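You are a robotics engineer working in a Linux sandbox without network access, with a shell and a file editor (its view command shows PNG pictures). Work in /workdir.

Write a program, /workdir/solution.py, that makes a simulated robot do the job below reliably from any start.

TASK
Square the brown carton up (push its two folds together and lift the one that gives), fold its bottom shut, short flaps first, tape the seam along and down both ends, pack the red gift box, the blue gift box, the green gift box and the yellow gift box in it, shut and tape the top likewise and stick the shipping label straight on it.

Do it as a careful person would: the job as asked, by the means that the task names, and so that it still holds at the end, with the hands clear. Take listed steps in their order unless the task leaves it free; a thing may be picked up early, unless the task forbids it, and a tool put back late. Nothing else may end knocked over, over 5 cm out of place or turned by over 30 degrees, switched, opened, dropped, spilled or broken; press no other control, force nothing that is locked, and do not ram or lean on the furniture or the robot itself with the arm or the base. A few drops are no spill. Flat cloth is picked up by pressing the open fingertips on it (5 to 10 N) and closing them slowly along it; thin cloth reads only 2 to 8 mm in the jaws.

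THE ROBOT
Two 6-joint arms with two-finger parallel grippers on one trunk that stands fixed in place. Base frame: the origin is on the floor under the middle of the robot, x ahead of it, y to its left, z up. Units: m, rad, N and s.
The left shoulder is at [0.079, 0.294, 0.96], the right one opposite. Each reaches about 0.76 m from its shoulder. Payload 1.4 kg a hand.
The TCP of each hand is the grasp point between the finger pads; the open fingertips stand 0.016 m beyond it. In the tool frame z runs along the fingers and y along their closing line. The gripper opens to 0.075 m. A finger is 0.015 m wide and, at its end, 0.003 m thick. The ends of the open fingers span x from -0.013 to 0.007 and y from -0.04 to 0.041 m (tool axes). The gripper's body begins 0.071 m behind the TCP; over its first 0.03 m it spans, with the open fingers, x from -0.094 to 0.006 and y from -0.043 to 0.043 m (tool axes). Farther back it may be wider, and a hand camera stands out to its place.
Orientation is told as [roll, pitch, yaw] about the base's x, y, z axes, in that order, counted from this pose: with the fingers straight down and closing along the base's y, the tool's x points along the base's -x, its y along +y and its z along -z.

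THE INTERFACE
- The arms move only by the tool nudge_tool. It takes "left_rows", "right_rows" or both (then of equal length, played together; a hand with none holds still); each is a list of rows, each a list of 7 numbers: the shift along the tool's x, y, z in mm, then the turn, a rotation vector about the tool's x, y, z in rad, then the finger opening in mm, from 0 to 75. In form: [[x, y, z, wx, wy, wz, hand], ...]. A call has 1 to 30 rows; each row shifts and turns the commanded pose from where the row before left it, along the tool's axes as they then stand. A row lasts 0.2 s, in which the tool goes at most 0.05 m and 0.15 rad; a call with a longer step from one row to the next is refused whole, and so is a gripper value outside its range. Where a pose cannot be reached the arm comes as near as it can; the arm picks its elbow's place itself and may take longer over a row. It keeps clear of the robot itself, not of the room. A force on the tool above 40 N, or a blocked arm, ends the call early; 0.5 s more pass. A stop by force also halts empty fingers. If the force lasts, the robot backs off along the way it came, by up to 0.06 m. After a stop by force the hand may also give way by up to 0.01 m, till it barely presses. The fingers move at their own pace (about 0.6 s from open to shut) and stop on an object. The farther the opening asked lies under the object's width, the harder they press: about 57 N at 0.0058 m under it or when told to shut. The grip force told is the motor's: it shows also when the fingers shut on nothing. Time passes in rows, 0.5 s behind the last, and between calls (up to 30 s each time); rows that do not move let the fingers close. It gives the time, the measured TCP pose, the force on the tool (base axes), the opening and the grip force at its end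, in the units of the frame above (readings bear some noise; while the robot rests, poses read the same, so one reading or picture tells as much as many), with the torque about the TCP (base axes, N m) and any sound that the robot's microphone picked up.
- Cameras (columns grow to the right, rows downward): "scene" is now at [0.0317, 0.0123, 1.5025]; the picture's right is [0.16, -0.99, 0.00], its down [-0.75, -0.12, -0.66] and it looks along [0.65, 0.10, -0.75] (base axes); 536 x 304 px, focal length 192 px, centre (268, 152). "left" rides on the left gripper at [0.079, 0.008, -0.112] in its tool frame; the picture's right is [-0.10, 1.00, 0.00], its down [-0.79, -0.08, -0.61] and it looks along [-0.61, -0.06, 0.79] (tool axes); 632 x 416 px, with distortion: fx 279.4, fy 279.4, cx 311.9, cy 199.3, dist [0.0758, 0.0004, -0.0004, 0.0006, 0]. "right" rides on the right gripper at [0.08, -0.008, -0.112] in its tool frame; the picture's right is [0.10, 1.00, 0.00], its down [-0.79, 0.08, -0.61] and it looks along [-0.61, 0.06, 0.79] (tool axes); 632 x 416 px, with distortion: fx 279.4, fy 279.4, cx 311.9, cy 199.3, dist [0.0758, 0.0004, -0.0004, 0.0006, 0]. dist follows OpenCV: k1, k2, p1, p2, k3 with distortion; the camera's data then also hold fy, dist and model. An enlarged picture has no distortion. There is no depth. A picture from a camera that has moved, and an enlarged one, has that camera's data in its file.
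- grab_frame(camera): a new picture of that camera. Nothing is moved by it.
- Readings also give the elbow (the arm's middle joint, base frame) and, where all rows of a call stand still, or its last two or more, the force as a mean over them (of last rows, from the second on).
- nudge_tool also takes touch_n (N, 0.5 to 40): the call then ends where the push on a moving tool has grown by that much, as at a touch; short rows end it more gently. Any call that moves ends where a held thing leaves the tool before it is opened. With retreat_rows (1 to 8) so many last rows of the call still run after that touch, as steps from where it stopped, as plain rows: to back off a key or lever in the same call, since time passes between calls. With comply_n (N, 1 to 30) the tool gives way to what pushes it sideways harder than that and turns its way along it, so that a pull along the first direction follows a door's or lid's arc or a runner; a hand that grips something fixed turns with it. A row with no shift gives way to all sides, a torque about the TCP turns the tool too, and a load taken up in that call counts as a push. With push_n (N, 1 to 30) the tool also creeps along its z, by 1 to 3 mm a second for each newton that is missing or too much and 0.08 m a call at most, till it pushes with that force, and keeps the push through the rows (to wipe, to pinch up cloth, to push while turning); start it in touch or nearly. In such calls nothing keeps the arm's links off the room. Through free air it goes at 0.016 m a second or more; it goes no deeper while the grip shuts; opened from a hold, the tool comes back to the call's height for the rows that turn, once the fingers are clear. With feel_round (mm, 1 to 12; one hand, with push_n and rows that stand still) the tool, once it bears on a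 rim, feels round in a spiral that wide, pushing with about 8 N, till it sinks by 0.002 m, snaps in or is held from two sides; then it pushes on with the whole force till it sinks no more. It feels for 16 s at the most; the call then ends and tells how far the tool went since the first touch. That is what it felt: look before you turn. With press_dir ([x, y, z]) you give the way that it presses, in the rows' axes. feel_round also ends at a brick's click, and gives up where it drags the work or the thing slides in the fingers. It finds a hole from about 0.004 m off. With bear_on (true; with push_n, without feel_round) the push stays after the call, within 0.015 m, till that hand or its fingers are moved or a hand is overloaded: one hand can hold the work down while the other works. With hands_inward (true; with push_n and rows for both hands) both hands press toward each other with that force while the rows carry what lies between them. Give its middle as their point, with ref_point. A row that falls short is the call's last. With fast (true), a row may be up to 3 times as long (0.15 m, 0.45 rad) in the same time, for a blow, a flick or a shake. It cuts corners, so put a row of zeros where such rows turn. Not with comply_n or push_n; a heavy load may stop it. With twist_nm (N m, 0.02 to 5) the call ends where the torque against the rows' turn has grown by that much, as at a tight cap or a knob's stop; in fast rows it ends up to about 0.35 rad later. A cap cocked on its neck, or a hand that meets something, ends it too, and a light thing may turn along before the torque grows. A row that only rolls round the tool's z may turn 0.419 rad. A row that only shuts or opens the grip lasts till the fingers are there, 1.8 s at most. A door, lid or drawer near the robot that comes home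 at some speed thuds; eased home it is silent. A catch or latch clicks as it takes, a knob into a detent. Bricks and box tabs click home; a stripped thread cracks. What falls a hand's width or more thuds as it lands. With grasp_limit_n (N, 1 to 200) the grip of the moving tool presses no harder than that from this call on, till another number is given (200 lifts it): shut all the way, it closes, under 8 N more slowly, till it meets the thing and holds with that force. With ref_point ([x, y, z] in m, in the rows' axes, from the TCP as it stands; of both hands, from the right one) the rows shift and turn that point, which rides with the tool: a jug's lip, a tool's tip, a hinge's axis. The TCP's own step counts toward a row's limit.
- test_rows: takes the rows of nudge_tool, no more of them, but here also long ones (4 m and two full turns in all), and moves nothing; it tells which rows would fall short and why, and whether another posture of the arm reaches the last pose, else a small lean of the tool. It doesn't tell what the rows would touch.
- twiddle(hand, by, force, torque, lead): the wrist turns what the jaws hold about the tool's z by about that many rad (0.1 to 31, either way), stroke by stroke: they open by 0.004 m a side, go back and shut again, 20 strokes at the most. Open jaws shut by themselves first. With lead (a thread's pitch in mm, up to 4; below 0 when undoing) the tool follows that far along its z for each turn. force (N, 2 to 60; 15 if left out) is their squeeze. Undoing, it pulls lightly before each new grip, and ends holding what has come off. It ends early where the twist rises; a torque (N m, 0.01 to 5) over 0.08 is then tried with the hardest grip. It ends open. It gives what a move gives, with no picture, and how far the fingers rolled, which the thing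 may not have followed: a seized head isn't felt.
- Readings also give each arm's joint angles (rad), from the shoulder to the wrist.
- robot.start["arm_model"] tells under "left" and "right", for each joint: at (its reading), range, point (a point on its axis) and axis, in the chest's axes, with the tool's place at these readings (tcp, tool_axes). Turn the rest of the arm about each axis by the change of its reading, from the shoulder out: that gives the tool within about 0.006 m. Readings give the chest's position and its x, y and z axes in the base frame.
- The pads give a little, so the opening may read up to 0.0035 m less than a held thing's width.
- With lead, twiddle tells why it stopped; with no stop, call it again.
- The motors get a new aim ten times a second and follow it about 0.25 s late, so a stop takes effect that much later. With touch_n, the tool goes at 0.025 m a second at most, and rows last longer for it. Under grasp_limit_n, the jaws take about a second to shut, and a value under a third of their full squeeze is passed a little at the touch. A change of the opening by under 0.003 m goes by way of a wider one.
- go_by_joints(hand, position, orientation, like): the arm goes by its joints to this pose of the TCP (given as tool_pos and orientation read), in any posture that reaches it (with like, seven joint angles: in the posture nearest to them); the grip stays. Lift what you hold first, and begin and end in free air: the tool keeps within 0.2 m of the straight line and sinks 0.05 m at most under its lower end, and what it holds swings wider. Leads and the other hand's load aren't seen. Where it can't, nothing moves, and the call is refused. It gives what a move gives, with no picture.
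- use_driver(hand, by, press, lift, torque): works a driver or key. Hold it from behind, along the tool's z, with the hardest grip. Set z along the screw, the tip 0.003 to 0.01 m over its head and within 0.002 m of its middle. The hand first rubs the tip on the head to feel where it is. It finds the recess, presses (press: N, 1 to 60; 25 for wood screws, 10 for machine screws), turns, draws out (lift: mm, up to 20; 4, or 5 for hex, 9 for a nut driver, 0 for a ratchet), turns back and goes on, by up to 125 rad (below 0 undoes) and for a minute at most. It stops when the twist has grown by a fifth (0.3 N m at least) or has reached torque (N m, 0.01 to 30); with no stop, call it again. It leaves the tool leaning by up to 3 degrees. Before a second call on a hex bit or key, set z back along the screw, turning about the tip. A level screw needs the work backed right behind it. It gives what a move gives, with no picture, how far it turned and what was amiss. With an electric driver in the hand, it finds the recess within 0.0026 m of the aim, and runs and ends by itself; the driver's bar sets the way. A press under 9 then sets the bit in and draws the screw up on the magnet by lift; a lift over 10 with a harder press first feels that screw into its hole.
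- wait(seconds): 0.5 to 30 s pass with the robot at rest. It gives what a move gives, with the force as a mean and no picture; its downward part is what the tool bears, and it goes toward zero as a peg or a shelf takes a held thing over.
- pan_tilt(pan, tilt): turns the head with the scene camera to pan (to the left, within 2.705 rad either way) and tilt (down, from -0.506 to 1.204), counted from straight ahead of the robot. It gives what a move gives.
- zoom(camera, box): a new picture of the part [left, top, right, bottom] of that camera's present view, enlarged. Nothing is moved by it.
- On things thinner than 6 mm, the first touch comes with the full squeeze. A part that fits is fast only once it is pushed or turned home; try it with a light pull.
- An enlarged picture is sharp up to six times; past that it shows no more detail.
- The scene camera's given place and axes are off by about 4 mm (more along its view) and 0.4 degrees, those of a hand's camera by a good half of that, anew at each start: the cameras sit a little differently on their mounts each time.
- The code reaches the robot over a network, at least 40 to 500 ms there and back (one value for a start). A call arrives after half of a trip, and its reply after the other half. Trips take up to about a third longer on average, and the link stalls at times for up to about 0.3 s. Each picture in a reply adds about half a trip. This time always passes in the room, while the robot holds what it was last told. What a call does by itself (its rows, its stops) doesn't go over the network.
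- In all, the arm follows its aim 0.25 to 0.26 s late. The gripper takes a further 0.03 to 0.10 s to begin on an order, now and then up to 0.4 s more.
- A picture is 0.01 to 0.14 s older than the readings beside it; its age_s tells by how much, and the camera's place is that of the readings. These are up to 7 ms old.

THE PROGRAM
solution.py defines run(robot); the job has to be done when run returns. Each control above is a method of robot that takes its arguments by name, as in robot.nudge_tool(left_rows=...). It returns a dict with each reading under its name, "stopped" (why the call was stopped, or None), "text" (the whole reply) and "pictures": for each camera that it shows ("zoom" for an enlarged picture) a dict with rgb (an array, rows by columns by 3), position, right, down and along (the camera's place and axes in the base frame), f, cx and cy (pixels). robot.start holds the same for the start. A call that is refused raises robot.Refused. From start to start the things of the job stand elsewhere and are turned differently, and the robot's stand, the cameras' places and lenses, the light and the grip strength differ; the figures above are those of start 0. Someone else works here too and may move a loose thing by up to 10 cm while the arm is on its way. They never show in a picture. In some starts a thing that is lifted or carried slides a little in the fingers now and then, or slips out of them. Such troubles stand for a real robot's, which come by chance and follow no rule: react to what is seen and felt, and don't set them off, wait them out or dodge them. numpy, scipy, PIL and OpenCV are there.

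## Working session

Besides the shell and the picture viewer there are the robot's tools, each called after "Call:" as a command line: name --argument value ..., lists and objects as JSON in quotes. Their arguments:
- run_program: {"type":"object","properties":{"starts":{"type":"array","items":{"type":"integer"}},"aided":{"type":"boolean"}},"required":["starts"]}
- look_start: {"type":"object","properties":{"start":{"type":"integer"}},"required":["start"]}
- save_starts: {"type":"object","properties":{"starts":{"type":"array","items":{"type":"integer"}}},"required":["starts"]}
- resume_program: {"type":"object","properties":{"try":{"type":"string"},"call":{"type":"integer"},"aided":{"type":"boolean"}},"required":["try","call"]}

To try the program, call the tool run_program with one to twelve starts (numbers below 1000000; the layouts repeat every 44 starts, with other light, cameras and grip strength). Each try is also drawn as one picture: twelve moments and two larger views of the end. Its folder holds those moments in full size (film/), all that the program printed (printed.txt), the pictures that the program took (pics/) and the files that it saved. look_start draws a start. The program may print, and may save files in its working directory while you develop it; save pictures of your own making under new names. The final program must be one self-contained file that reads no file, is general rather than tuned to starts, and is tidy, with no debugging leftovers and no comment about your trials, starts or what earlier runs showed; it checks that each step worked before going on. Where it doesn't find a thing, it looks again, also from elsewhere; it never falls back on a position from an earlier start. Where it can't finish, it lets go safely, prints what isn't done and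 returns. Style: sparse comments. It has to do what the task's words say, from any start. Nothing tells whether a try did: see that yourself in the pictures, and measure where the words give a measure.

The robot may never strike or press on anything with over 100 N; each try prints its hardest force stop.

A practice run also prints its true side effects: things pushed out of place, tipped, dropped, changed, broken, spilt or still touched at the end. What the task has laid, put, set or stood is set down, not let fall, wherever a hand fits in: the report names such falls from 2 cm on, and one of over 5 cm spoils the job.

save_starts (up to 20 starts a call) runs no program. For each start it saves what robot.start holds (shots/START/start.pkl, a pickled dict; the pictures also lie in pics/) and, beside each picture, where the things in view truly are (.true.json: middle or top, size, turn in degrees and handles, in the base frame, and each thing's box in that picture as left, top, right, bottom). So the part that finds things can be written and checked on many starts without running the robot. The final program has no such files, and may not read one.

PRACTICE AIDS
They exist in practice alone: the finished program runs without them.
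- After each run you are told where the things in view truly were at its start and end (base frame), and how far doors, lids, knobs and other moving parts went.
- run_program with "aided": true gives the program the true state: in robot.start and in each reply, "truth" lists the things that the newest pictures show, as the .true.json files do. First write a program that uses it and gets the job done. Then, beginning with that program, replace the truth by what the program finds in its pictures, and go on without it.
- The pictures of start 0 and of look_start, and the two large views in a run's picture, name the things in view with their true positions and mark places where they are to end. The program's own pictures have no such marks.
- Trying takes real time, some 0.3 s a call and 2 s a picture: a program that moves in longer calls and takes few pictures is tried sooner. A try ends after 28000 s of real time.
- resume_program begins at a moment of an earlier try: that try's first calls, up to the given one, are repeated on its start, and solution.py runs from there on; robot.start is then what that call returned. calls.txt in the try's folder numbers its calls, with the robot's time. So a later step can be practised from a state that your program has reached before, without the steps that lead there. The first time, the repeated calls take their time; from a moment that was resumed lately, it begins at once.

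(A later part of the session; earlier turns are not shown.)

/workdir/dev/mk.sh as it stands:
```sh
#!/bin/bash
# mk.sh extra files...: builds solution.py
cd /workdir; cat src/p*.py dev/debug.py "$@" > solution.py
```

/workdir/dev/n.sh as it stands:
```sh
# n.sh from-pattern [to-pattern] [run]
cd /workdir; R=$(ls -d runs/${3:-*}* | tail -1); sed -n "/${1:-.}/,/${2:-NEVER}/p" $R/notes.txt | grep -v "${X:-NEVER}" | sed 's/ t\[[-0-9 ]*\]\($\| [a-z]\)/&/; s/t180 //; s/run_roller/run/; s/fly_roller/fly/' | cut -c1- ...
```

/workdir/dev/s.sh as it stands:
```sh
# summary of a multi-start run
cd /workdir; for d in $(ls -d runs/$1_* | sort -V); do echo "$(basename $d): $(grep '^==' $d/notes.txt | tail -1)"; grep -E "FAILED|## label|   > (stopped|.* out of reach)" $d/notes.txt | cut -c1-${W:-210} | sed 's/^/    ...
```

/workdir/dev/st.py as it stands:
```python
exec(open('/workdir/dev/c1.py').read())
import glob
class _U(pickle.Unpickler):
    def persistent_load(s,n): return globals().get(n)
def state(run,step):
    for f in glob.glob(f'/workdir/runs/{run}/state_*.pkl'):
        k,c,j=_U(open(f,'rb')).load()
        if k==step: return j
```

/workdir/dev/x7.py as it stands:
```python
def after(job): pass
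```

View /tmp/a.png

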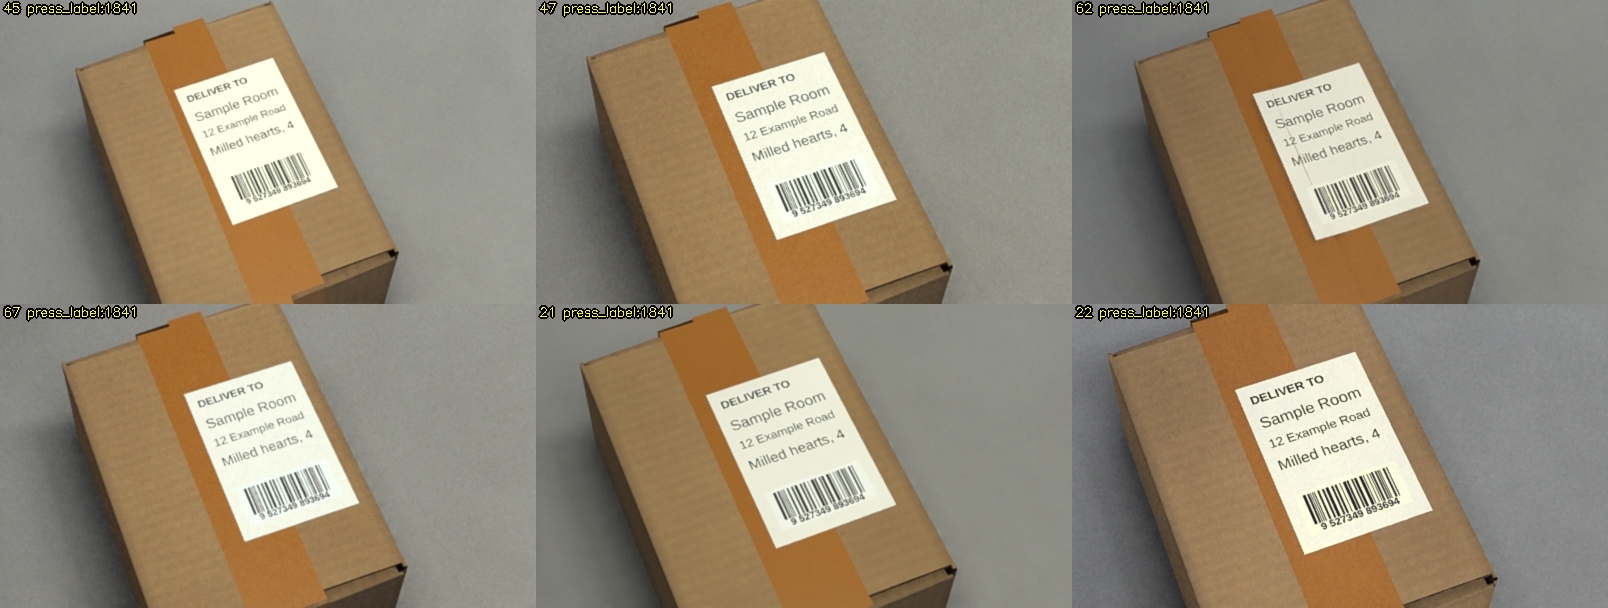

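```bash
cd /workdir && X="^   hold\|take_gun\|lay_gun\|park\|inch" W=135 bash dev/n.sh "== 18" "== 20" 063_start62 | sed 's/ d(0 0)//; s/ b\[[-0-9 ]*\]//' | head -64; tail -5 runs/063_start62/notes.txt
```

```text
== 18 tape the top @482 1026s
   found tape gun (511 -536 769) -4
 #493 tape_seam:1745 r(538 51 876) e(-3 -4 -5) F(-0 -0 -4) w22 B(405 3 787) y22 t0 w88 t[90 90 - 90]
 #496 fly:1660 (-144 0 -7) p73 T(-138 5 -7) B(405 3 787) y22 t0 w88 t[90 90 89 90]
 #497 bear_down:1663 l(397 2 837) e(0 2 -5) F(-1 0 11) w75 B(405 3 787) y22 t0 w88 t[90 90 88 90]
 #498 press_tail:1678 (-127 -1 -18) p79 T(-126 2 -18) B(405 3 787) y22 t0 w88 t[90 90 87 90] rip
 #513 fly:1660 (-123 0 24) p71 T(-121 4 23) B(405 3 787) y22 t0 w88 t[90 90 86 90]
 #514 bear_down:1663 l(399 6 837) e(3 5 -5) F(-0 1 12) w75 B(405 3 787) y22 t0 w88 t[90 90 86 90]
 #517 fly:1660 (-97 3 25) p65 T(-93 1 27) B(405 3 787) y22 t0 w88 t[90 90 87 90] rip
 #518 run:1646 (-88 5 11) p66 T(-85 3 15) B(405 3 787) y22 t0 w88 t[90 90 87 90] rip
 #519 run:1646 (-86 5 11) p62 d(-7 -2) T(-86 3 15) B(405 3 787) y22 t0 w88 t[90 90 88 90]
 #520 tape_top:1714 l(382 21 869) e(6 1 -3) F(3 -1 -1) w75 B(404 3 787) y22 t0 w88 t[90 90 88 90]
 #521 tape_top:1715 l(410 150 876) e(3 -3 -5) F(-4 -0 -1) w40 B(405 3 787) y22 t0 w88 t[90 90 88 90]
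 #524 run:1646 (-74 3 14) p57 d(-9 -4) T(-74 1 14) B(405 3 787) y22 t0 w88 t[90 90 88 90]
 #525 run:1646 (-52 3 14) p55 d(-6 -5) T(-53 2 15) B(405 3 787) y22 t0 w88 t[90 90 88 90] rip
 #526 run:1646 (-33 3 14) p53 d(-5 -5) T(-35 2 15) B(404 3 787) y21 t0 w88 t[90 90 88 90] rip, rip
 #527 run:1646 (-14 2 14) p50 d(-4 -6) T(-15 1 14) B(404 3 787) y21 t0 w88 t[90 90 88 90] rip
 #528 run:1646 (5 2 13) p47 d(-4 -7) T(5 2 13) B(404 3 787) y21 t0 w88 t[90 90 88 90] rip
 #529 run:1646 (23 1 13) p46 d(-5 -8) T(20 1 14) B(404 3 787) y21 t0 w88 t[90 90 88 90]
 #530 run:1646 (41 1 14) p44 d(-5 -8) T(39 1 14) B(404 3 787) y21 t0 w88 t[90 90 88 90] rip
 #531 tape_top:1720 l(454 31 856) e(0 -2 -5) F(-2 2 0) w40 B(405 3 787) y22 t0 w88 t[90 90 88 90] rip
 #532 tape_top:1721 l(453 34 839) e(-1 1 -2) F(-1 3 16) w40 B(405 3 787) y22 t0 w88 t[90 90 88 90]
 #535 run:1646 (62 3 12) p44 d(-5 -9) T(65 -1 14) B(405 3 787) y22 t0 w88 t[90 90 88 90] rip
 #536 run:1646 (78 1 10) p43 d(-7 -10) T(81 -5 14) B(405 3 787) y22 t0 w88 t[90 90 88 90] rip
 #537 run:1646 (94 -1 10) p41 d(-9 -10) T(98 -8 13) B(405 3 787) y22 t0 w88 t[90 90 88 90] rip
 #538 run:1646 (107 -1 10) p40 d(-11 -10) T(109 -8 14) B(405 3 787) y22 t0 w88 t[90 90 88 90]
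 #539 fly:1660 (139 1 -16) p41 T(147 -6 -15) B(405 3 787) y22 t0 w88 t[90 90 88 90]
 #540 bear_down:1663 l(452 34 838) e(-2 1 -4) F(1 2 18) w40 B(405 3 787) y22 t0 w88 t[90 90 88 90]
 #541 press_tail:1678 (119 4 -11) p38 T(126 -6 -9) B(405 3 787) y22 t0 w88 t[90 90 88 90] rip
 #555 run:1646 (118 3 -45) p44 T(126 -7 -43) B(405 3 787) y22 t0 w88 t[90 90 89 90] rip
 #556 run:1646 (117 3 -44) p46 d(-1 -1) T(127 -7 -43) B(405 3 787) y22 t0 w88 t[90 90 89 90]
 #557 run:1646 (119 2 -44) p50 d(-1 -2) T(128 -7 -42) B(405 3 787) y22 t0 w88 t[90 90 89 90] snap
 #558 bear_down:1663 l(451 34 836) e(-2 1 -5) F(-1 4 16) w40 B(405 3 787) y22 t0 w88 t[90 90 89 90]
 #559 fly:1660 (147 1 37) p43 T(156 -6 38) B(405 3 787) y22 t0 w88 t[90 90 89 90]
 #560 tape_seam:1752 l(457 30 879) e(3 -2 -3) F(-0 0 -1) w40 B(405 3 787) y22 t0 w88 t[90 90 89 90]
 #562 tape_seam:1754 r(402 1 910) e(-6 -3 -4) F(-3 -1 -4) w22 B(405 3 787) y22 t0 w88 t[90 90 89 90]
== 19 lay the tape gun down after the top @563 1166s
   found tape gun (509 -536 769) -3
== 20 lay the label on @573 1192s
 #601 press_label:1837 l(372 -10 846) e(-4 -1 -10) F(0 0 -2) w35 B(404 3 787) y22 t0 w88 b[90 - 90 90] t[90 90 89 90]
 #602 park:918 l(350 357 1156) e(4 -3 -8) F(1 -1 -2) w35 
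   box True (401 2 788) 21  (90 90 90 90) | 
== 22 put the tape gun back @606 1266s
== end @607 1267s
```

```bash
cd /workdir && cp -r src src_bak_063 && bash dev/mk.sh dev/x7.py && python3 -c "
import runpy; g=runpy.run_path('solution.py'); print(repr(g['brief']([])), g['true_seam']([]))"
```

```text
'' None
```

Call:
run_program --starts '[31,32,33,34,35,36,37,38,39,40]'

```text
start 31: the program ran to its end; ended at 1207 s after 606 calls; force stops 0; side effects: none; picture: runs/064_start31/film.png
truly, at the start (base frame, m): brown carton middle [0.334, -0.053, 0.742], turned -86.0 degrees; red gift box middle [0.536, -0.063, 0.756], turned -23.0 degrees; brown carton inside top [0.294, -0.056, 0.818], turned -86.0 degrees; blue gift box middle [0.541, 0.184, 0.756], turned 38.0 degrees; green gift box middle [0.462, 0.348, 0.756], turned -126.0 degrees; yellow gift box middle [0.4, 0.182, 0.756], turned 161.0 degrees; shipping label middle [0.62, -0.345, 0.815], turned -73.0 degrees; red tape gun middle [0.406, -0.508, 0.769], turned -1.0 degrees; brown carton right wall middle [0.348, -0.238, 0.744], turned to 2.0 degrees (shut 90.0, open 0.0); brown carton right bottom flap middle [0.268, -0.243, 0.744], turned to -0.0 degrees (shut 90.0, open 0.0); brown carton right top flap middle [0.428, -0.231, 0.744], turned to -0.0 degrees (shut 90.0, open 0.0); brown carton back wall middle [0.345, -0.202, 0.751], turned to 178.0 degrees (shut 90.0, open 0.0); brown carton back bottom flap middle [0.262, -0.209, 0.751], turned to 0.0 degrees (shut 90.0, open 0.0); brown carton back top flap middle [0.429, -0.196, 0.751], turned to 0.0 degrees (shut 90.0, open 0.0); label feeder middle [0.645, -0.337, 0.777], turned -73.0 degrees
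truly, at the end (base frame, m): brown carton middle [0.374, 0.071, 0.787], turned 21.0 degrees; yellow gift box middle [0.418, 0.041, 0.763], turned -68.0 degrees; shipping label middle [0.412, -0.026, 0.835], turned -70.0 degrees; red tape gun middle [0.41, -0.51, 0.769], turned -1.0 degrees
truly, parts that move: brown carton right wall turns from 90 (shut) to 0 (open) degrees: 2 at the start, 2 to 97.6 on the way, 87.8 at the end; brown carton right bottom flap turns from 90 (shut) to 0 (open) degrees: -0 at the start, -0 to 131.4 on the way, 89.7 at the end; brown carton right top flap turns from 90 (shut) to 0 (open) degrees: -0 at the start, -0 to 122.6 on the way, 90 at the end; brown carton back wall turns from 90 (shut) to 0 (open) degrees: 178 at the start, 45 to 178 on the way, 92.2 at the end; brown carton back bottom flap turns from 90 (shut) to 0 (open) degrees: 0 at the start, -1.5 to 90.3 on the way, 90 at the end; brown carton back top flap turns from 90 (shut) to 0 (open) degrees: 0 at the start, -1.7 to 90.3 on the way, 90.3 at the end; brown carton front bottom flap turns from 90 (shut) to 0 (open) degrees: 0 at the start, -1.5 to 90.3 on the way, 90 at the end; brown carton left wall turns from 90 (shut) to 0 (open) degrees: 2 at the start, 2 to 135 on the way, 87.8 at the end

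start 32: the program ran to its end; ended at 1193 s after 575 calls; force stops 0; side effects: none; picture: runs/064_start32/film.png
truly, at the start (base frame, m): brown carton middle [0.52, 0.079, 0.742], turned -94.0 degrees; red gift box middle [0.387, 0.299, 0.756], turned 154.0 degrees; brown carton inside top [0.481, 0.081, 0.818], turned -94.0 degrees; blue gift box middle [0.418, 0.451, 0.756], turned -71.0 degrees; green gift box middle [0.598, 0.316, 0.756], turned 116.0 degrees; yellow gift box middle [0.596, 0.434, 0.756], turned -67.0 degrees; shipping label middle [0.711, -0.26, 0.815], turned -106.0 degrees; brown carton back bottom flap middle [0.427, -0.065, 0.751], turned to 0.0 degrees (shut 90.0, open 0.0); brown carton front bottom flap middle [0.437, 0.084, 0.742], turned to 0.0 degrees (shut 90.0, open 0.0); brown carton back wall middle [0.511, -0.071, 0.751], turned to 178.0 degrees (shut 90.0, open 0.0); brown carton left bottom flap middle [0.443, 0.119, 0.748], turned to 0.0 degrees (shut 90.0, open 0.0); brown carton left wall middle [0.522, 0.114, 0.748], turned to 2.0 degrees (shut 90.0, open 0.0); brown carton back top flap middle [0.595, -0.076, 0.751], turned to 0.0 degrees (shut 90.0, open 0.0); brown carton front top flap middle [0.604, 0.074, 0.742], turned to 0.0 degrees (shut 90.0, open 0.0); brown carton left top flap middle [0.602, 0.109, 0.748], turned to 0.0 degrees (shut 90.0, open 0.0); red tape gun middle [0.484, -0.364, 0.769], turned 15.0 degrees
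truly, at the end (base frame, m): brown carton middle [0.381, 0.074, 0.787], turned 20.0 degrees; yellow gift box middle [0.423, 0.04, 0.762], turned 111.0 degrees; shipping label middle [0.418, -0.024, 0.835], turned -69.0 degrees; red tape gun middle [0.487, -0.368, 0.769], turned 14.0 degrees
truly, parts that move: brown carton back bottom flap turns from 90 (shut) to 0 (open) degrees: 0 at the start, -1.5 to 90.3 on the way, 90 at the end; brown carton front bottom flap turns from 90 (shut) to 0 (open) degrees: 0 at the start, -1.5 to 90.3 on the way, 90 at the end; brown carton back wall turns from 90 (shut) to 0 (open) degrees: 178 at the start, 45 to 178 on the way, 90.7 at the end; brown carton left bottom flap turns from 90 (shut) to 0 (open) degrees: 0 at the start, 0 to 139.3 on the way, 89.7 at the end; brown carton left wall turns from 90 (shut) to 0 (open) degrees: 2 at the start, 2 to 135 on the way, 89.3 at the end; brown carton back top flap turns from 90 (shut) to 0 (open) degrees: 0 at the start, -1.5 to 90.3 on the way, 90.3 at the end; brown carton front top flap turns from 90 (shut) to 0 (open) degrees: 0 at the start, -2.5 to 90.3 on the way, 90.2 at the end; brown carton left top flap turns from 90 (shut) to 0 (open) degrees: 0 at the start, -2.1 to 117.1 on the way, 89.9 at the end

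start 33: the program ran to its end; ended at 1715 s after 768 calls; force stops 0; side effects: none; picture: runs/064_start33/film.png
truly, at the start (base frame, m): brown carton middle [0.339, 0.154, 0.742], turned -91.0 degrees; red gift box middle [0.527, 0.391, 0.756], turned 82.0 degrees; brown carton inside top [0.3, 0.155, 0.818], turned -91.0 degrees; blue gift box middle [0.379, 0.434, 0.756], turned -174.0 degrees; green gift box middle [0.266, 0.473, 0.756], turned -82.0 degrees; yellow gift box middle [0.536, 0.264, 0.756], turned 11.0 degrees; shipping label middle [0.58, -0.27, 0.815], turned -90.0 degrees; brown carton back bottom flap middle [0.252, 0.006, 0.751], turned to 0.0 degrees (shut 90.0, open 0.0); brown carton back wall middle [0.336, 0.004, 0.751], turned to 178.0 degrees (shut 90.0, open 0.0); brown carton back top flap middle [0.419, 0.002, 0.751], turned to 0.0 degrees (shut 90.0, open 0.0); brown carton left bottom flap middle [0.26, 0.191, 0.748], turned to 0.0 degrees (shut 90.0, open 0.0); brown carton left wall middle [0.34, 0.189, 0.748], turned to 2.0 degrees (shut 90.0, open 0.0); brown carton front bottom flap middle [0.255, 0.156, 0.742], turned to 0.0 degrees (shut 90.0, open 0.0); brown carton left top flap middle [0.42, 0.187, 0.748], turned to 0.0 degrees (shut 90.0, open 0.0); brown carton front top flap middle [0.423, 0.152, 0.742], turned to 0.0 degrees (shut 90.0, open 0.0); red tape gun middle [0.384, -0.381, 0.769], turned 10.0 degrees
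truly, at the end (base frame, m): brown carton middle [0.375, 0.078, 0.787], turned 20.0 degrees; yellow gift box middle [0.421, 0.048, 0.763], turned -68.0 degrees; shipping label middle [0.412, -0.013, 0.835], turned -68.0 degrees; red tape gun middle [0.378, -0.38, 0.769], turned 9.0 degrees
truly, parts that move: brown carton back bottom flap turns from 90 (shut) to 0 (open) degrees: 0 at the start, -1.5 to 90.3 on the way, 90 at the end; brown carton back wall turns from 90 (shut) to 0 (open) degrees: 178 at the start, 45 to 178 on the way, 92.5 at the end; brown carton back top flap turns from 90 (shut) to 0 (open) degrees: 0 at the start, -1.4 to 90.3 on the way, 90.2 at the end; brown carton left bottom flap turns from 90 (shut) to 0 (open) degrees: 0 at the start, 0 to 135.1 on the way, 89.7 at the end; brown carton left wall turns from 90 (shut) to 0 (open) degrees: 2 at the start, 2 to 135 on the way, 87.5 at the end; brown carton front bottom flap turns from 90 (shut) to 0 (open) degrees: 0 at the start, -1.6 to 90.3 on the way, 90 at the end; brown carton left top flap turns from 90 (shut) to 0 (open) degrees: 0 at the start, -1.4 to 118.6 on the way, 89.9 at the end; brown carton front top flap turns from 90 (shut) to 0 (open) degrees: 0 at the start, -1.9 to 90.3 on the way, 90.2 at the end
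Could not pack the red gift box: the yellow gift box is not to be seen.
Could not pack the red gift box: the yellow gift box is not to be seen.

start 34: the program ran to its end; ended at 1380 s after 605 calls; force stops 0; side effects: none; picture: runs/064_start34/film.png
truly, at the start (base frame, m): brown carton middle [0.411, -0.055, 0.742], turned -95.0 degrees; red gift box middle [0.495, 0.133, 0.756], turned -62.0 degrees; brown carton inside top [0.372, -0.051, 0.818], turned -95.0 degrees; blue gift box middle [0.528, 0.3, 0.756], turned 130.0 degrees; green gift box middle [0.617, 0.137, 0.756], turned -54.0 degrees; yellow gift box middle [0.628, -0.034, 0.756], turned 179.0 degrees; shipping label middle [0.787, -0.33, 0.815], turned -129.0 degrees; brown carton back bottom flap middle [0.314, -0.197, 0.751], turned to 0.0 degrees (shut 90.0, open 0.0); brown carton front bottom flap middle [0.328, -0.047, 0.742], turned to 0.0 degrees (shut 90.0, open 0.0); brown carton left bottom flap middle [0.335, -0.013, 0.748], turned to 0.0 degrees (shut 90.0, open 0.0); brown carton back wall middle [0.398, -0.204, 0.751], turned to 178.0 degrees (shut 90.0, open 0.0); brown carton left wall middle [0.415, -0.02, 0.748], turned to 2.0 degrees (shut 90.0, open 0.0); brown carton back top flap middle [0.481, -0.212, 0.751], turned to 0.0 degrees (shut 90.0, open 0.0); brown carton front top flap middle [0.495, -0.063, 0.742], turned to 0.0 degrees (shut 90.0, open 0.0); brown carton left top flap middle [0.494, -0.027, 0.748], turned to 0.0 degrees (shut 90.0, open 0.0)
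truly, at the end (base frame, m): brown carton middle [0.377, 0.065, 0.787], turned 21.0 degrees; yellow gift box middle [0.417, 0.034, 0.762], turned -68.0 degrees; shipping label middle [0.416, -0.036, 0.835], turned -70.0 degrees
truly, parts that move: brown carton back bottom flap turns from 90 (shut) to 0 (open) degrees: 0 at the start, 0 to 90.3 on the way, 90 at the end; brown carton front bottom flap turns from 90 (shut) to 0 (open) degrees: 0 at the start, 0 to 90.4 on the way, 90 at the end; brown carton left bottom flap turns from 90 (shut) to 0 (open) degrees: 0 at the start, 0 to 134.6 on the way, 89.7 at the end; brown carton back wall turns from 90 (shut) to 0 (open) degrees: 178 at the start, 45 to 178 on the way, 91.1 at the end; brown carton left wall turns from 90 (shut) to 0 (open) degrees: 2 at the start, 2 to 135 on the way, 88.9 at the end; brown carton back top flap turns from 90 (shut) to 0 (open) degrees: 0 at the start, -1.9 to 90.3 on the way, 90.2 at the end; brown carton front top flap turns from 90 (shut) to 0 (open) degrees: 0 at the start, -2 to 90.3 on the way, 90.2 at the end; brown carton left top flap turns from 90 (shut) to 0 (open) degrees: 0 at the start, -1.9 to 124.7 on the way, 89.9 at the end

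start 35: the program ran to its end; ended at 1313 s after 611 calls; force stops 0; side effects: none; picture: runs/064_start35/film.png
truly, at the start (base frame, m): brown carton middle [0.421, 0.143, 0.742], turned -66.0 degrees; red gift box middle [0.371, 0.348, 0.756], turned -81.0 degrees; brown carton inside top [0.385, 0.127, 0.818], turned -66.0 degrees; blue gift box middle [0.349, 0.538, 0.756], turned 120.0 degrees; green gift box middle [0.628, 0.299, 0.756], turned 117.0 degrees; yellow gift box middle [0.476, 0.515, 0.756], turned -149.0 degrees; shipping label middle [0.686, -0.191, 0.815], turned -117.0 degrees; brown carton front bottom flap middle [0.345, 0.109, 0.742], turned to 0.0 degrees (shut 90.0, open 0.0); brown carton left bottom flap middle [0.334, 0.142, 0.748], turned to 0.0 degrees (shut 90.0, open 0.0); brown carton back bottom flap middle [0.405, -0.028, 0.751], turned to 0.0 degrees (shut 90.0, open 0.0); brown carton left wall middle [0.407, 0.175, 0.748], turned to 2.0 degrees (shut 90.0, open 0.0); brown carton back wall middle [0.482, 0.006, 0.751], turned to 178.0 degrees (shut 90.0, open 0.0); brown carton left top flap middle [0.48, 0.207, 0.748], turned to 0.0 degrees (shut 90.0, open 0.0); brown carton front top flap middle [0.498, 0.177, 0.742], turned to 0.0 degrees (shut 90.0, open 0.0); brown carton back top flap middle [0.559, 0.04, 0.751], turned to 0.0 degrees (shut 90.0, open 0.0); red tape gun middle [0.438, -0.276, 0.769], turned 5.0 degrees
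truly, at the end (base frame, m): brown carton middle [0.363, 0.099, 0.787], turned 23.0 degrees; yellow gift box middle [0.411, 0.07, 0.763], turned 113.0 degrees; shipping label middle [0.406, 0.007, 0.835], turned -67.0 degrees; red tape gun middle [0.437, -0.275, 0.769], turned 4.0 degrees
truly, parts that move: brown carton front bottom flap turns from 90 (shut) to 0 (open) degrees: 0 at the start, -0.4 to 90 on the way, 90 at the end; brown carton left bottom flap turns from 90 (shut) to 0 (open) degrees: 0 at the start, 0 to 130.5 on the way, 89.7 at the end; brown carton back bottom flap turns from 90 (shut) to 0 (open) degrees: 0 at the start, 0 to 90.3 on the way, 90 at the end; brown carton left wall turns from 90 (shut) to 0 (open) degrees: 2 at the start, 2 to 135 on the way, 87.4 at the end; brown carton back wall turns from 90 (shut) to 0 (open) degrees: 178 at the start, 45 to 178 on the way, 92.6 at the end; brown carton left top flap turns from 90 (shut) to 0 (open) degrees: 0 at the start, -1.5 to 119.5 on the way, 89.9 at the end; brown carton front top flap turns from 90 (shut) to 0 (open) degrees: 0 at the start, -1.5 to 90.3 on the way, 90.2 at the end; brown carton back top flap turns from 90 (shut) to 0 (open) degrees: 0 at the start, -1.5 to 90.3 on the way, 90.2 at the end

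start 36: the program ran to its end; ended at 1249 s after 605 calls; force stops 0; side effects: none; picture: runs/064_start36/film.png
truly, at the start (base frame, m): brown carton middle [0.373, 0.084, 0.742], turned -89.0 degrees; red gift box middle [0.542, 0.272, 0.756], turned 58.0 degrees; brown carton inside top [0.333, 0.084, 0.818], turned -89.0 degrees; blue gift box middle [0.44, 0.399, 0.756], turned 14.0 degrees; green gift box middle [0.624, 0.116, 0.756], turned -11.0 degrees; yellow gift box middle [0.63, 0.443, 0.756], turned 162.0 degrees; shipping label middle [0.66, -0.17, 0.815], turned -111.0 degrees; red tape gun middle [0.514, -0.376, 0.769], turned 16.0 degrees; brown carton left bottom flap middle [0.292, 0.118, 0.748], turned to 0.0 degrees (shut 90.0, open 0.0); brown carton left wall middle [0.372, 0.119, 0.748], turned to 2.0 degrees (shut 90.0, open 0.0); brown carton front bottom flap middle [0.289, 0.083, 0.742], turned to 0.0 degrees (shut 90.0, open 0.0); brown carton right bottom flap middle [0.297, -0.102, 0.744], turned to -0.0 degrees (shut 90.0, open 0.0); brown carton right wall middle [0.377, -0.101, 0.744], turned to 2.0 degrees (shut 90.0, open 0.0); brown carton left top flap middle [0.452, 0.121, 0.748], turned to 0.0 degrees (shut 90.0, open 0.0); brown carton back bottom flap middle [0.292, -0.067, 0.751], turned to 0.0 degrees (shut 90.0, open 0.0); brown carton front top flap middle [0.457, 0.086, 0.742], turned to 0.0 degrees (shut 90.0, open 0.0)
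truly, at the end (base frame, m): brown carton middle [0.359, 0.11, 0.787], turned 22.0 degrees; yellow gift box middle [0.401, 0.079, 0.762], turned -67.0 degrees; shipping label middle [0.399, 0.013, 0.835], turned -68.0 degrees; brown carton front top flap middle [0.374, 0.075, 0.833], turned to 90.2 degrees (shut 90.0, open 0.0)
truly, parts that move: brown carton left bottom flap turns from 90 (shut) to 0 (open) degrees: 0 at the start, 0 to 138.8 on the way, 89.7 at the end; brown carton left wall turns from 90 (shut) to 0 (open) degrees: 2 at the start, 2 to 135 on the way, 89.5 at the end; brown carton front bottom flap turns from 90 (shut) to 0 (open) degrees: 0 at the start, -0.5 to 90.3 on the way, 90 at the end; brown carton right bottom flap turns from 90 (shut) to 0 (open) degrees: -0 at the start, -0 to 127.3 on the way, 89.7 at the end; brown carton right wall turns from 90 (shut) to 0 (open) degrees: 2 at the start, 2 to 135 on the way, 89.5 at the end; brown carton left top flap turns from 90 (shut) to 0 (open) degrees: 0 at the start, -2.1 to 118.6 on the way, 89.9 at the end; brown carton back bottom flap turns from 90 (shut) to 0 (open) degrees: 0 at the start, 0 to 90.3 on the way, 90 at the end; brown carton front top flap turns from 90 (shut) to 0 (open) degrees: 0 at the start, -2.8 to 90.3 on the way, 90.2 at the end

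start 37: the program ran to its end; ended at 1144 s after 580 calls; force stops 0; side effects: none; picture: runs/064_start37/film.png
truly, at the start (base frame, m): brown carton middle [0.46, 0.085, 0.742], turned -90.0 degrees; red gift box middle [0.376, 0.271, 0.756], turned -27.0 degrees; brown carton inside top [0.42, 0.085, 0.818], turned -90.0 degrees; blue gift box middle [0.376, 0.481, 0.756], turned -45.0 degrees; green gift box middle [0.652, 0.331, 0.756], turned -91.0 degrees; yellow gift box middle [0.49, 0.479, 0.756], turned 166.0 degrees; shipping label middle [0.68, -0.27, 0.815], turned -90.0 degrees; brown carton back bottom flap middle [0.376, -0.065, 0.751], turned to 0.0 degrees (shut 90.0, open 0.0); brown carton front bottom flap middle [0.376, 0.085, 0.742], turned to 0.0 degrees (shut 90.0, open 0.0); brown carton left bottom flap middle [0.38, 0.12, 0.748], turned to 0.0 degrees (shut 90.0, open 0.0); brown carton back wall middle [0.46, -0.065, 0.751], turned to 178.0 degrees (shut 90.0, open 0.0); brown carton left wall middle [0.46, 0.12, 0.748], turned to 2.0 degrees (shut 90.0, open 0.0); brown carton back top flap middle [0.544, -0.065, 0.751], turned to 0.0 degrees (shut 90.0, open 0.0); brown carton left top flap middle [0.54, 0.12, 0.748], turned to 0.0 degrees (shut 90.0, open 0.0); brown carton front top flap middle [0.544, 0.085, 0.742], turned to 0.0 degrees (shut 90.0, open 0.0)
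truly, at the end (base frame, m): brown carton middle [0.366, 0.08, 0.787], turned 22.0 degrees; yellow gift box middle [0.407, 0.047, 0.762], turned -67.0 degrees; shipping label middle [0.405, -0.016, 0.835], turned -69.0 degrees; red tape gun middle [0.48, -0.382, 0.769], turned 10.0 degrees
truly, parts that move: brown carton back bottom flap turns from 90 (shut) to 0 (open) degrees: 0 at the start, 0 to 90.3 on the way, 90 at the end; brown carton front bottom flap turns from 90 (shut) to 0 (open) degrees: 0 at the start, -0.3 to 90.3 on the way, 90 at the end; brown carton left bottom flap turns from 90 (shut) to 0 (open) degrees: 0 at the start, 0 to 139.8 on the way, 89.7 at the end; brown carton back wall turns from 90 (shut) to 0 (open) degrees: 178 at the start, 45 to 178 on the way, 90.9 at the end; brown carton left wall turns from 90 (shut) to 0 (open) degrees: 2 at the start, 2 to 135 on the way, 89.1 at the end; brown carton back top flap turns from 90 (shut) to 0 (open) degrees: 0 at the start, -1.3 to 90.3 on the way, 90 at the end; brown carton left top flap turns from 90 (shut) to 0 (open) degrees: 0 at the start, -1.5 to 118.7 on the way, 89.7 at the end; brown carton front top flap turns from 90 (shut) to 0 (open) degrees: 0 at the start, -1.9 to 90.1 on the way, 90 at the end

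start 38: the program ran to its end; ended at 1195 s after 568 calls; force stops 0; side effects: none; picture: runs/064_start38/film.png
truly, at the start (base frame, m): brown carton middle [0.345, 0.019, 0.742], turned -66.0 degrees; red gift box middle [0.352, 0.437, 0.756], turned -2.0 degrees; brown carton inside top [0.309, 0.003, 0.818], turned -66.0 degrees; blue gift box middle [0.33, 0.324, 0.756], turned 124.0 degrees; green gift box middle [0.472, 0.234, 0.756], turned -138.0 degrees; yellow gift box middle [0.526, 0.413, 0.756], turned 93.0 degrees; shipping label middle [0.622, -0.251, 0.815], turned -78.0 degrees; brown carton left bottom flap middle [0.258, 0.018, 0.748], turned to 0.0 degrees (shut 90.0, open 0.0); brown carton front bottom flap middle [0.269, -0.016, 0.742], turned to 0.0 degrees (shut 90.0, open 0.0); brown carton left wall middle [0.331, 0.051, 0.748], turned to 2.0 degrees (shut 90.0, open 0.0); brown carton back bottom flap middle [0.331, -0.152, 0.751], turned to 0.0 degrees (shut 90.0, open 0.0); brown carton left top flap middle [0.404, 0.084, 0.748], turned to 0.0 degrees (shut 90.0, open 0.0); brown carton back wall middle [0.408, -0.117, 0.751], turned to 178.0 degrees (shut 90.0, open 0.0); brown carton front top flap middle [0.422, 0.054, 0.742], turned to 0.0 degrees (shut 90.0, open 0.0); brown carton back top flap middle [0.484, -0.083, 0.751], turned to 0.0 degrees (shut 90.0, open 0.0)
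truly, at the end (base frame, m): brown carton middle [0.369, 0.079, 0.787], turned 20.0 degrees; red gift box middle [0.35, -0.052, 0.763], turned 104.0 degrees; yellow gift box middle [0.411, 0.046, 0.762], turned -73.0 degrees; shipping label middle [0.398, -0.019, 0.835], turned -70.0 degrees; red tape gun middle [0.463, -0.462, 0.769], turned 22.0 degrees
truly, parts that move: brown carton left bottom flap turns from 90 (shut) to 0 (open) degrees: 0 at the start, 0 to 131.4 on the way, 89.7 at the end; brown carton front bottom flap turns from 90 (shut) to 0 (open) degrees: 0 at the start, 0 to 90.3 on the way, 90 at the end; brown carton left wall turns from 90 (shut) to 0 (open) degrees: 2 at the start, 2 to 135 on the way, 89.5 at the end; brown carton back bottom flap turns from 90 (shut) to 0 (open) degrees: 0 at the start, 0 to 90.3 on the way, 90 at the end; brown carton left top flap turns from 90 (shut) to 0 (open) degrees: 0 at the start, -1.4 to 117.4 on the way, 90 at the end; brown carton back wall turns from 90 (shut) to 0 (open) degrees: 178 at the start, 45 to 178 on the way, 90.5 at the end; brown carton front top flap turns from 90 (shut) to 0 (open) degrees: 0 at the start, -4.5 to 90.3 on the way, 90.2 at the end; brown carton back top flap turns from 90 (shut) to 0 (open) degrees: 0 at the start, -0.7 to 90.3 on the way, 90.3 at the end

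start 39: the program ran to its end; ended at 1161 s after 576 calls; force stops 0; side effects: none; picture: runs/064_start39/film.png
truly, at the start (base frame, m): brown carton middle [0.398, -0.046, 0.742], turned -84.0 degrees; red gift box middle [0.538, 0.331, 0.756], turned -7.0 degrees; brown carton inside top [0.358, -0.05, 0.818], turned -84.0 degrees; blue gift box middle [0.301, 0.394, 0.756], turned 125.0 degrees; green gift box middle [0.541, 0.147, 0.756], turned 176.0 degrees; yellow gift box middle [0.426, 0.266, 0.756], turned 149.0 degrees; shipping label middle [0.615, -0.354, 0.815], turned -126.0 degrees; brown carton left bottom flap middle [0.315, -0.019, 0.748], turned to 0.0 degrees (shut 90.0, open 0.0); brown carton front bottom flap middle [0.314, -0.055, 0.742], turned to 0.0 degrees (shut 90.0, open 0.0); brown carton left wall middle [0.394, -0.011, 0.748], turned to 2.0 degrees (shut 90.0, open 0.0); brown carton back bottom flap middle [0.33, -0.204, 0.751], turned to 0.0 degrees (shut 90.0, open 0.0); brown carton left top flap middle [0.474, -0.003, 0.748], turned to 0.0 degrees (shut 90.0, open 0.0); brown carton back wall middle [0.414, -0.195, 0.751], turned to 178.0 degrees (shut 90.0, open 0.0); brown carton front top flap middle [0.481, -0.037, 0.742], turned to 0.0 degrees (shut 90.0, open 0.0); brown carton back top flap middle [0.497, -0.186, 0.751], turned to 0.0 degrees (shut 90.0, open 0.0)
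truly, at the end (base frame, m): brown carton middle [0.38, 0.075, 0.787], turned 20.0 degrees; yellow gift box middle [0.418, 0.042, 0.762], turned -68.0 degrees; shipping label middle [0.416, -0.024, 0.835], turned -70.0 degrees; red tape gun middle [0.367, -0.496, 0.769], turned 12.0 degrees
truly, parts that move: brown carton left bottom flap turns from 90 (shut) to 0 (open) degrees: 0 at the start, 0 to 133 on the way, 89.7 at the end; brown carton front bottom flap turns from 90 (shut) to 0 (open) degrees: 0 at the start, -0.7 to 90.3 on the way, 90 at the end; brown carton left wall turns from 90 (shut) to 0 (open) degrees: 2 at the start, 2 to 135 on the way, 87.8 at the end; brown carton back bottom flap turns from 90 (shut) to 0 (open) degrees: 0 at the start, 0 to 90.3 on the way, 90 at the end; brown carton left top flap turns from 90 (shut) to 0 (open) degrees: 0 at the start, -1.7 to 121.4 on the way, 89.9 at the end; brown carton back wall turns from 90 (shut) to 0 (open) degrees: 178 at the start, 45 to 178 on the way, 92.2 at the end; brown carton front top flap turns from 90 (shut) to 0 (open) degrees: 0 at the start, -2.1 to 90.3 on the way, 90.2 at the end; brown carton back top flap turns from 90 (shut) to 0 (open) degrees: 0 at the start, -1.7 to 90.3 on the way, 90.2 at the end

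start 40: the program ran to its end; ended at 1507 s after 602 calls; force stops 0; side effects: none; picture: runs/064_start40/film.png
truly, at the start (base frame, m): brown carton middle [0.322, -0.039, 0.742], turned -5.0 degrees; red gift box middle [0.438, 0.166, 0.756], turned 64.0 degrees; brown carton inside top [0.319, -0.078, 0.818], turned -5.0 degrees; blue gift box middle [0.305, 0.195, 0.756], turned -9.0 degrees; green gift box middle [0.373, 0.338, 0.756], turned 97.0 degrees; yellow gift box middle [0.549, 0.188, 0.756], turned -36.0 degrees; shipping label middle [0.556, -0.335, 0.815], turned -93.0 degrees; brown carton left wall middle [0.287, -0.036, 0.748], turned to 2.0 degrees (shut 90.0, open 0.0); brown carton left bottom flap middle [0.281, -0.116, 0.748], turned to 0.0 degrees (shut 90.0, open 0.0); brown carton front bottom flap middle [0.315, -0.122, 0.742], turned to 0.0 degrees (shut 90.0, open 0.0); brown carton left top flap middle [0.293, 0.044, 0.748], turned to 0.0 degrees (shut 90.0, open 0.0); brown carton front top flap middle [0.329, 0.045, 0.742], turned to 0.0 degrees (shut 90.0, open 0.0); brown carton back wall middle [0.471, -0.051, 0.751], turned to 178.0 degrees (shut 90.0, open 0.0); brown carton back top flap middle [0.478, 0.033, 0.751], turned to 0.0 degrees (shut 90.0, open 0.0); brown carton back bottom flap middle [0.465, -0.134, 0.751], turned to 0.0 degrees (shut 90.0, open 0.0)
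truly, at the end (base frame, m): brown carton middle [0.382, 0.075, 0.787], turned 20.0 degrees; blue gift box middle [0.344, 0.012, 0.763], turned 110.0 degrees; yellow gift box middle [0.425, 0.045, 0.762], turned -68.0 degrees; shipping label middle [0.421, -0.024, 0.835], turned -70.0 degrees
truly, parts that move: brown carton left wall turns from 90 (shut) to 0 (open) degrees: 2 at the start, 2 to 135 on the way, 88.2 at the end; brown carton left bottom flap turns from 90 (shut) to 0 (open) degrees: 0 at the start, 0 to 133.9 on the way, 89.7 at the end; brown carton front bottom flap turns from 90 (shut) to 0 (open) degrees: 0 at the start, -0.1 to 90.3 on the way, 90 at the end; brown carton left top flap turns from 90 (shut) to 0 (open) degrees: 0 at the start, -1.7 to 119.4 on the way, 89.9 at the end; brown carton front top flap turns from 90 (shut) to 0 (open) degrees: 0 at the start, -2.7 to 90.3 on the way, 90.2 at the end; brown carton back wall turns from 90 (shut) to 0 (open) degrees: 178 at the start, 45 to 178 on the way, 91.8 at the end; brown carton back top flap turns from 90 (shut) to 0 (open) degrees: 0 at the start, -1.4 to 90.3 on the way, 90.2 at the end; brown carton back bottom flap turns from 90 (shut) to 0 (open) degrees: 0 at the start, 0 to 90.3 on the way, 90 at the end
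```

```bash
cd /workdir; bash dev/s.sh 064 | cut -c1-190; cat dev/c19.py; cat dev/t2.py; grep -E "found|== |FAILED|pull|box " runs/064_start33/notes.txt | sed -n '1,75p' | cut -c1-90
```

```text
064_start31: == end @606 1207s
064_start32: == end @575 1193s
064_start33: == end @768 1715s
     FAILED pack the red gift box Trouble('the yellow gift box is not to be seen') <lambda>:1876 pack:1179 clear_gifts:1137 shift:1102 find_gift:950 ff:2047 find:933
     FAILED pack the red gift box Trouble('the yellow gift box is not to be seen') <lambda>:1876 pack:1179 clear_gifts:1137 shift:1102 find_gift:950 ff:2047 find:933
        > left hand out of reach, approached as far as the arm can: row 9 (row 9: the arm can't take that pose from this posture; short by 0.013 m and 0.14 rad)
064_start34: == end @605 1380s
        > stopped in row 4 (left hand): the held thing left the tool; the commanded pose is now the measured one
        > stopped in row 9 (right hand): the held thing left the tool; the commanded pose is now the measured one
064_start35: == end @611 1313s
        > left hand out of reach, approached as far as the arm can: row 18 (row 18: the arm would meet the robot's body; short by 0.008 m and 0.035 rad)
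        > stopped in row 4 (left hand): the held thing left the tool; the commanded pose is now the measured one
064_start36: == end @605 1249s
        > stopped in row 13 (left hand): the held thing left the tool; the commanded pose is now the measured one
064_start37: == end @580 1144s
        > stopped in row 7 (left hand): the held thing left the tool; the commanded pose is now the measured one
064_start38: == end @568 1195s
064_start39: == end @576 1161s
064_start40: == end @602 1507s
# far tail of the bottom strip as seen halfway through the turn-over
exec(open('/workdir/dev/st.py').read())
from PIL import Image
src=open('/workdir/dev/debug.py').read(); exec(src[src.index('def true_box'):src.index('def brief')])
ims=[]
for d in sorted(glob.glob(f'runs/{sys.argv[1]}_start*'),key=lambda d:int(d.split('start')[1])):
    c=[l for l in open(f'{d}/notes.txt') if l.startswith(f'== 9 ')]
    if not c: continue
    c=int(c[0].split('@')[1].split()[0])
    r=[r for r in loadall(f'{d}/views.pkl') if r['call']>c and r['by'].startswith('find_box')][0]
    v=View(r['picture'],r['white']); v.T=r['T']; B=true_box(r['truth'])
    y,z=np.meshgrid(np.arange(.06,-.06,-.0005),np.arange(-.055,.055,.0005))
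    px=v.project(apply(B,np.stack([0*y+.1135*np.sign(B[2,0]),y,z],-1))); im=np.clip(np.stack([sample(v.rgb[...,k],px) for k in range(3)],-1),0,255).astype(np.uint8)
    for k in range(5): cv2.line(im,(0,int(15+40*k)),(25,int(15+40*k)),(255,255,0),1)
    cv2.putText(im,d.split('start')[1],(30,200),0,.6,(255,255,255),2); ims.append(im)
Image.fromarray(stack(ims,6)).save('/tmp/a.png')
# tails: true (u,w) of the roller at each small step, with pitch and hold lean
import re,sys,glob
for d in sorted(glob.glob(f'/workdir/runs/{sys.argv[1]}_start{sys.argv[2] if len(sys.argv)>2 else "*"}'),key=lambda d:int(d.split('start')[1])):
    o=[]; lean=''; last=None; B0=None
    for l in open(d+'/notes.txt'):
        if l.startswith('   hold'): lean=l.split()[-1]
        m=re.search(r'#\d+ (\w+):\d+ \(([-\d ]+)\) p(\d+)',l)
        if not m: continue
        b=m[2].split(); t=re.search(r'T\(([-\d ]+)\)',l); t=t[1].split() if t else ['0','0','0']
        B=re.search(r'B\(([-\d ]+)\)',l); B=B[1].split()[0] if B else '?'
        ev='S'*l.count('snap')+'*'*l.count('rip')
        s=f"{t[2]}({abs(int(t[0]))-126})"+ev
        if m[1]=='fly_roller':
            if any('[' in x for x in o): print(d.split('start')[1].ljust(2),*o,f'B{B0}>{B}')
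            o=[f"{'far' if int(b[0])<0 else 'near'} L{lean} p{m[3]}"]; B0=B
        elif m[1]=='press_tail': o.append(f'[{b[2]}/{s}]')
        elif m[1]=='run_roller': o.append(f'p{m[3]}:{s}')
        elif s!=last: o.append(s)
        last=s
== 0 find the things @0 0s
   found carton (338 81 740) -2
   found carton (337 78 740) -1
   found carton (337 78 740) -2
   found tape gun (382 -380 769) 10
   found label (578 -271 815) -0
   found red gift box (526 389 756) -8
   found blue gift box (378 432 756) -85
   found green gift box (265 471 756) 9
   found yellow gift box (535 262 756) -79
== 1 make room @67 104s
   found yellow gift box (582 545 756) 89
   found yellow gift box (582 546 756) -91
   found yellow gift box (582 545 756) 89
   found yellow gift box (582 545 756) 89
   found yellow gift box (582 546 756) -91
   found yellow gift box (582 546 756) 89
   found yellow gift box (582 545 756) -91
   found yellow gift box (582 545 756) -91
   found yellow gift box (582 546 756) 89
   found yellow gift box (582 545 756) 89
   found yellow gift box (582 545 756) 89
   found yellow gift box (582 546 756) -91
   found yellow gift box (582 546 756) 89
   found yellow gift box (582 546 756) 89
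   found yellow gift box (582 546 756) 89
   found yellow gift box (582 545 756) 89
== 2 square the carton @144 326s
   found carton (337 78 740) -2
   found carton (369 23 740) 16
   found carton (414 -2 740) 3
   found yellow gift box (582 546 756) 89
   found yellow gift box (582 546 756) 89
   found yellow gift box (582 545 756) -91
   found yellow gift box (582 545 756) 89
   found yellow gift box (582 545 756) 89
   found yellow gift box (582 546 756) 89
   found yellow gift box (582 545 756) 89
   found yellow gift box (582 546 756) -91
   found yellow gift box (582 546 756) 89
   found yellow gift box (582 545 756) 89
   found yellow gift box (582 545 756) -91
   found yellow gift box (582 545 756) 89
   found yellow gift box (582 545 756) 89
   found yellow gift box (582 545 756) -91
   found yellow gift box (582 545 756) 89
   found yellow gift box (582 546 756) -91
   box True (413 68 819) 93  (1 2 1 0) | 
== 3 stand it bottom up @248 613s
   box True (424 42 861) 91  (1 -0 1 1) | 
== 4 fold the bottom's short flaps @258 637s
   box True (424 43 861) 91  (1 -0 1 1) | 
   box True (429 42 861) 93  (78 -2 78 -2) | 
== 5 turn the bottom's seam toward the robot @271 673s
   box True (386 -12 861) 17  (78 -2 78 -0) | 
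== 6 fold the bottom's long flaps @282 700s
   box True (389 -10 861) 17  (90 -2 90 90) | 
   box True (389 -8 861) 17  (90 90 90 90) | 
== 7 tape the bottom @308 773s
   found tape gun (382 -380 769) 10
== 8 lay the tape gun down after the bottom @385 913s
   found tape gun (381 -380 769) 10
== 9 turn the carton over @395 939s
   box True (417 37 854) 0  (90 90 90 90) | 
   box True (413 51 787) -166  (90 90 90 90) | 
   box True (413 51 787) 13  (-0 1 0 2) | 
== 10 turn it across @416 992s
   box True (378 50 787) 89  (1 1 1 2) | 
== 11 pack the red gift box @427 1019s
   box True (378 50 787) 89  (1 1 1 2) | 
   found red gift box (579 495 756) 137
   found yellow gift box (582 546 756) 91
FAILED pack the red gift box Trouble('the yellow gift box is not to be seen') <lambda>:187
   box True (378 50 787) 89  (1 1 1 2) | 
   box True (378 50 787) 89  (1 1 1 2) | 
```

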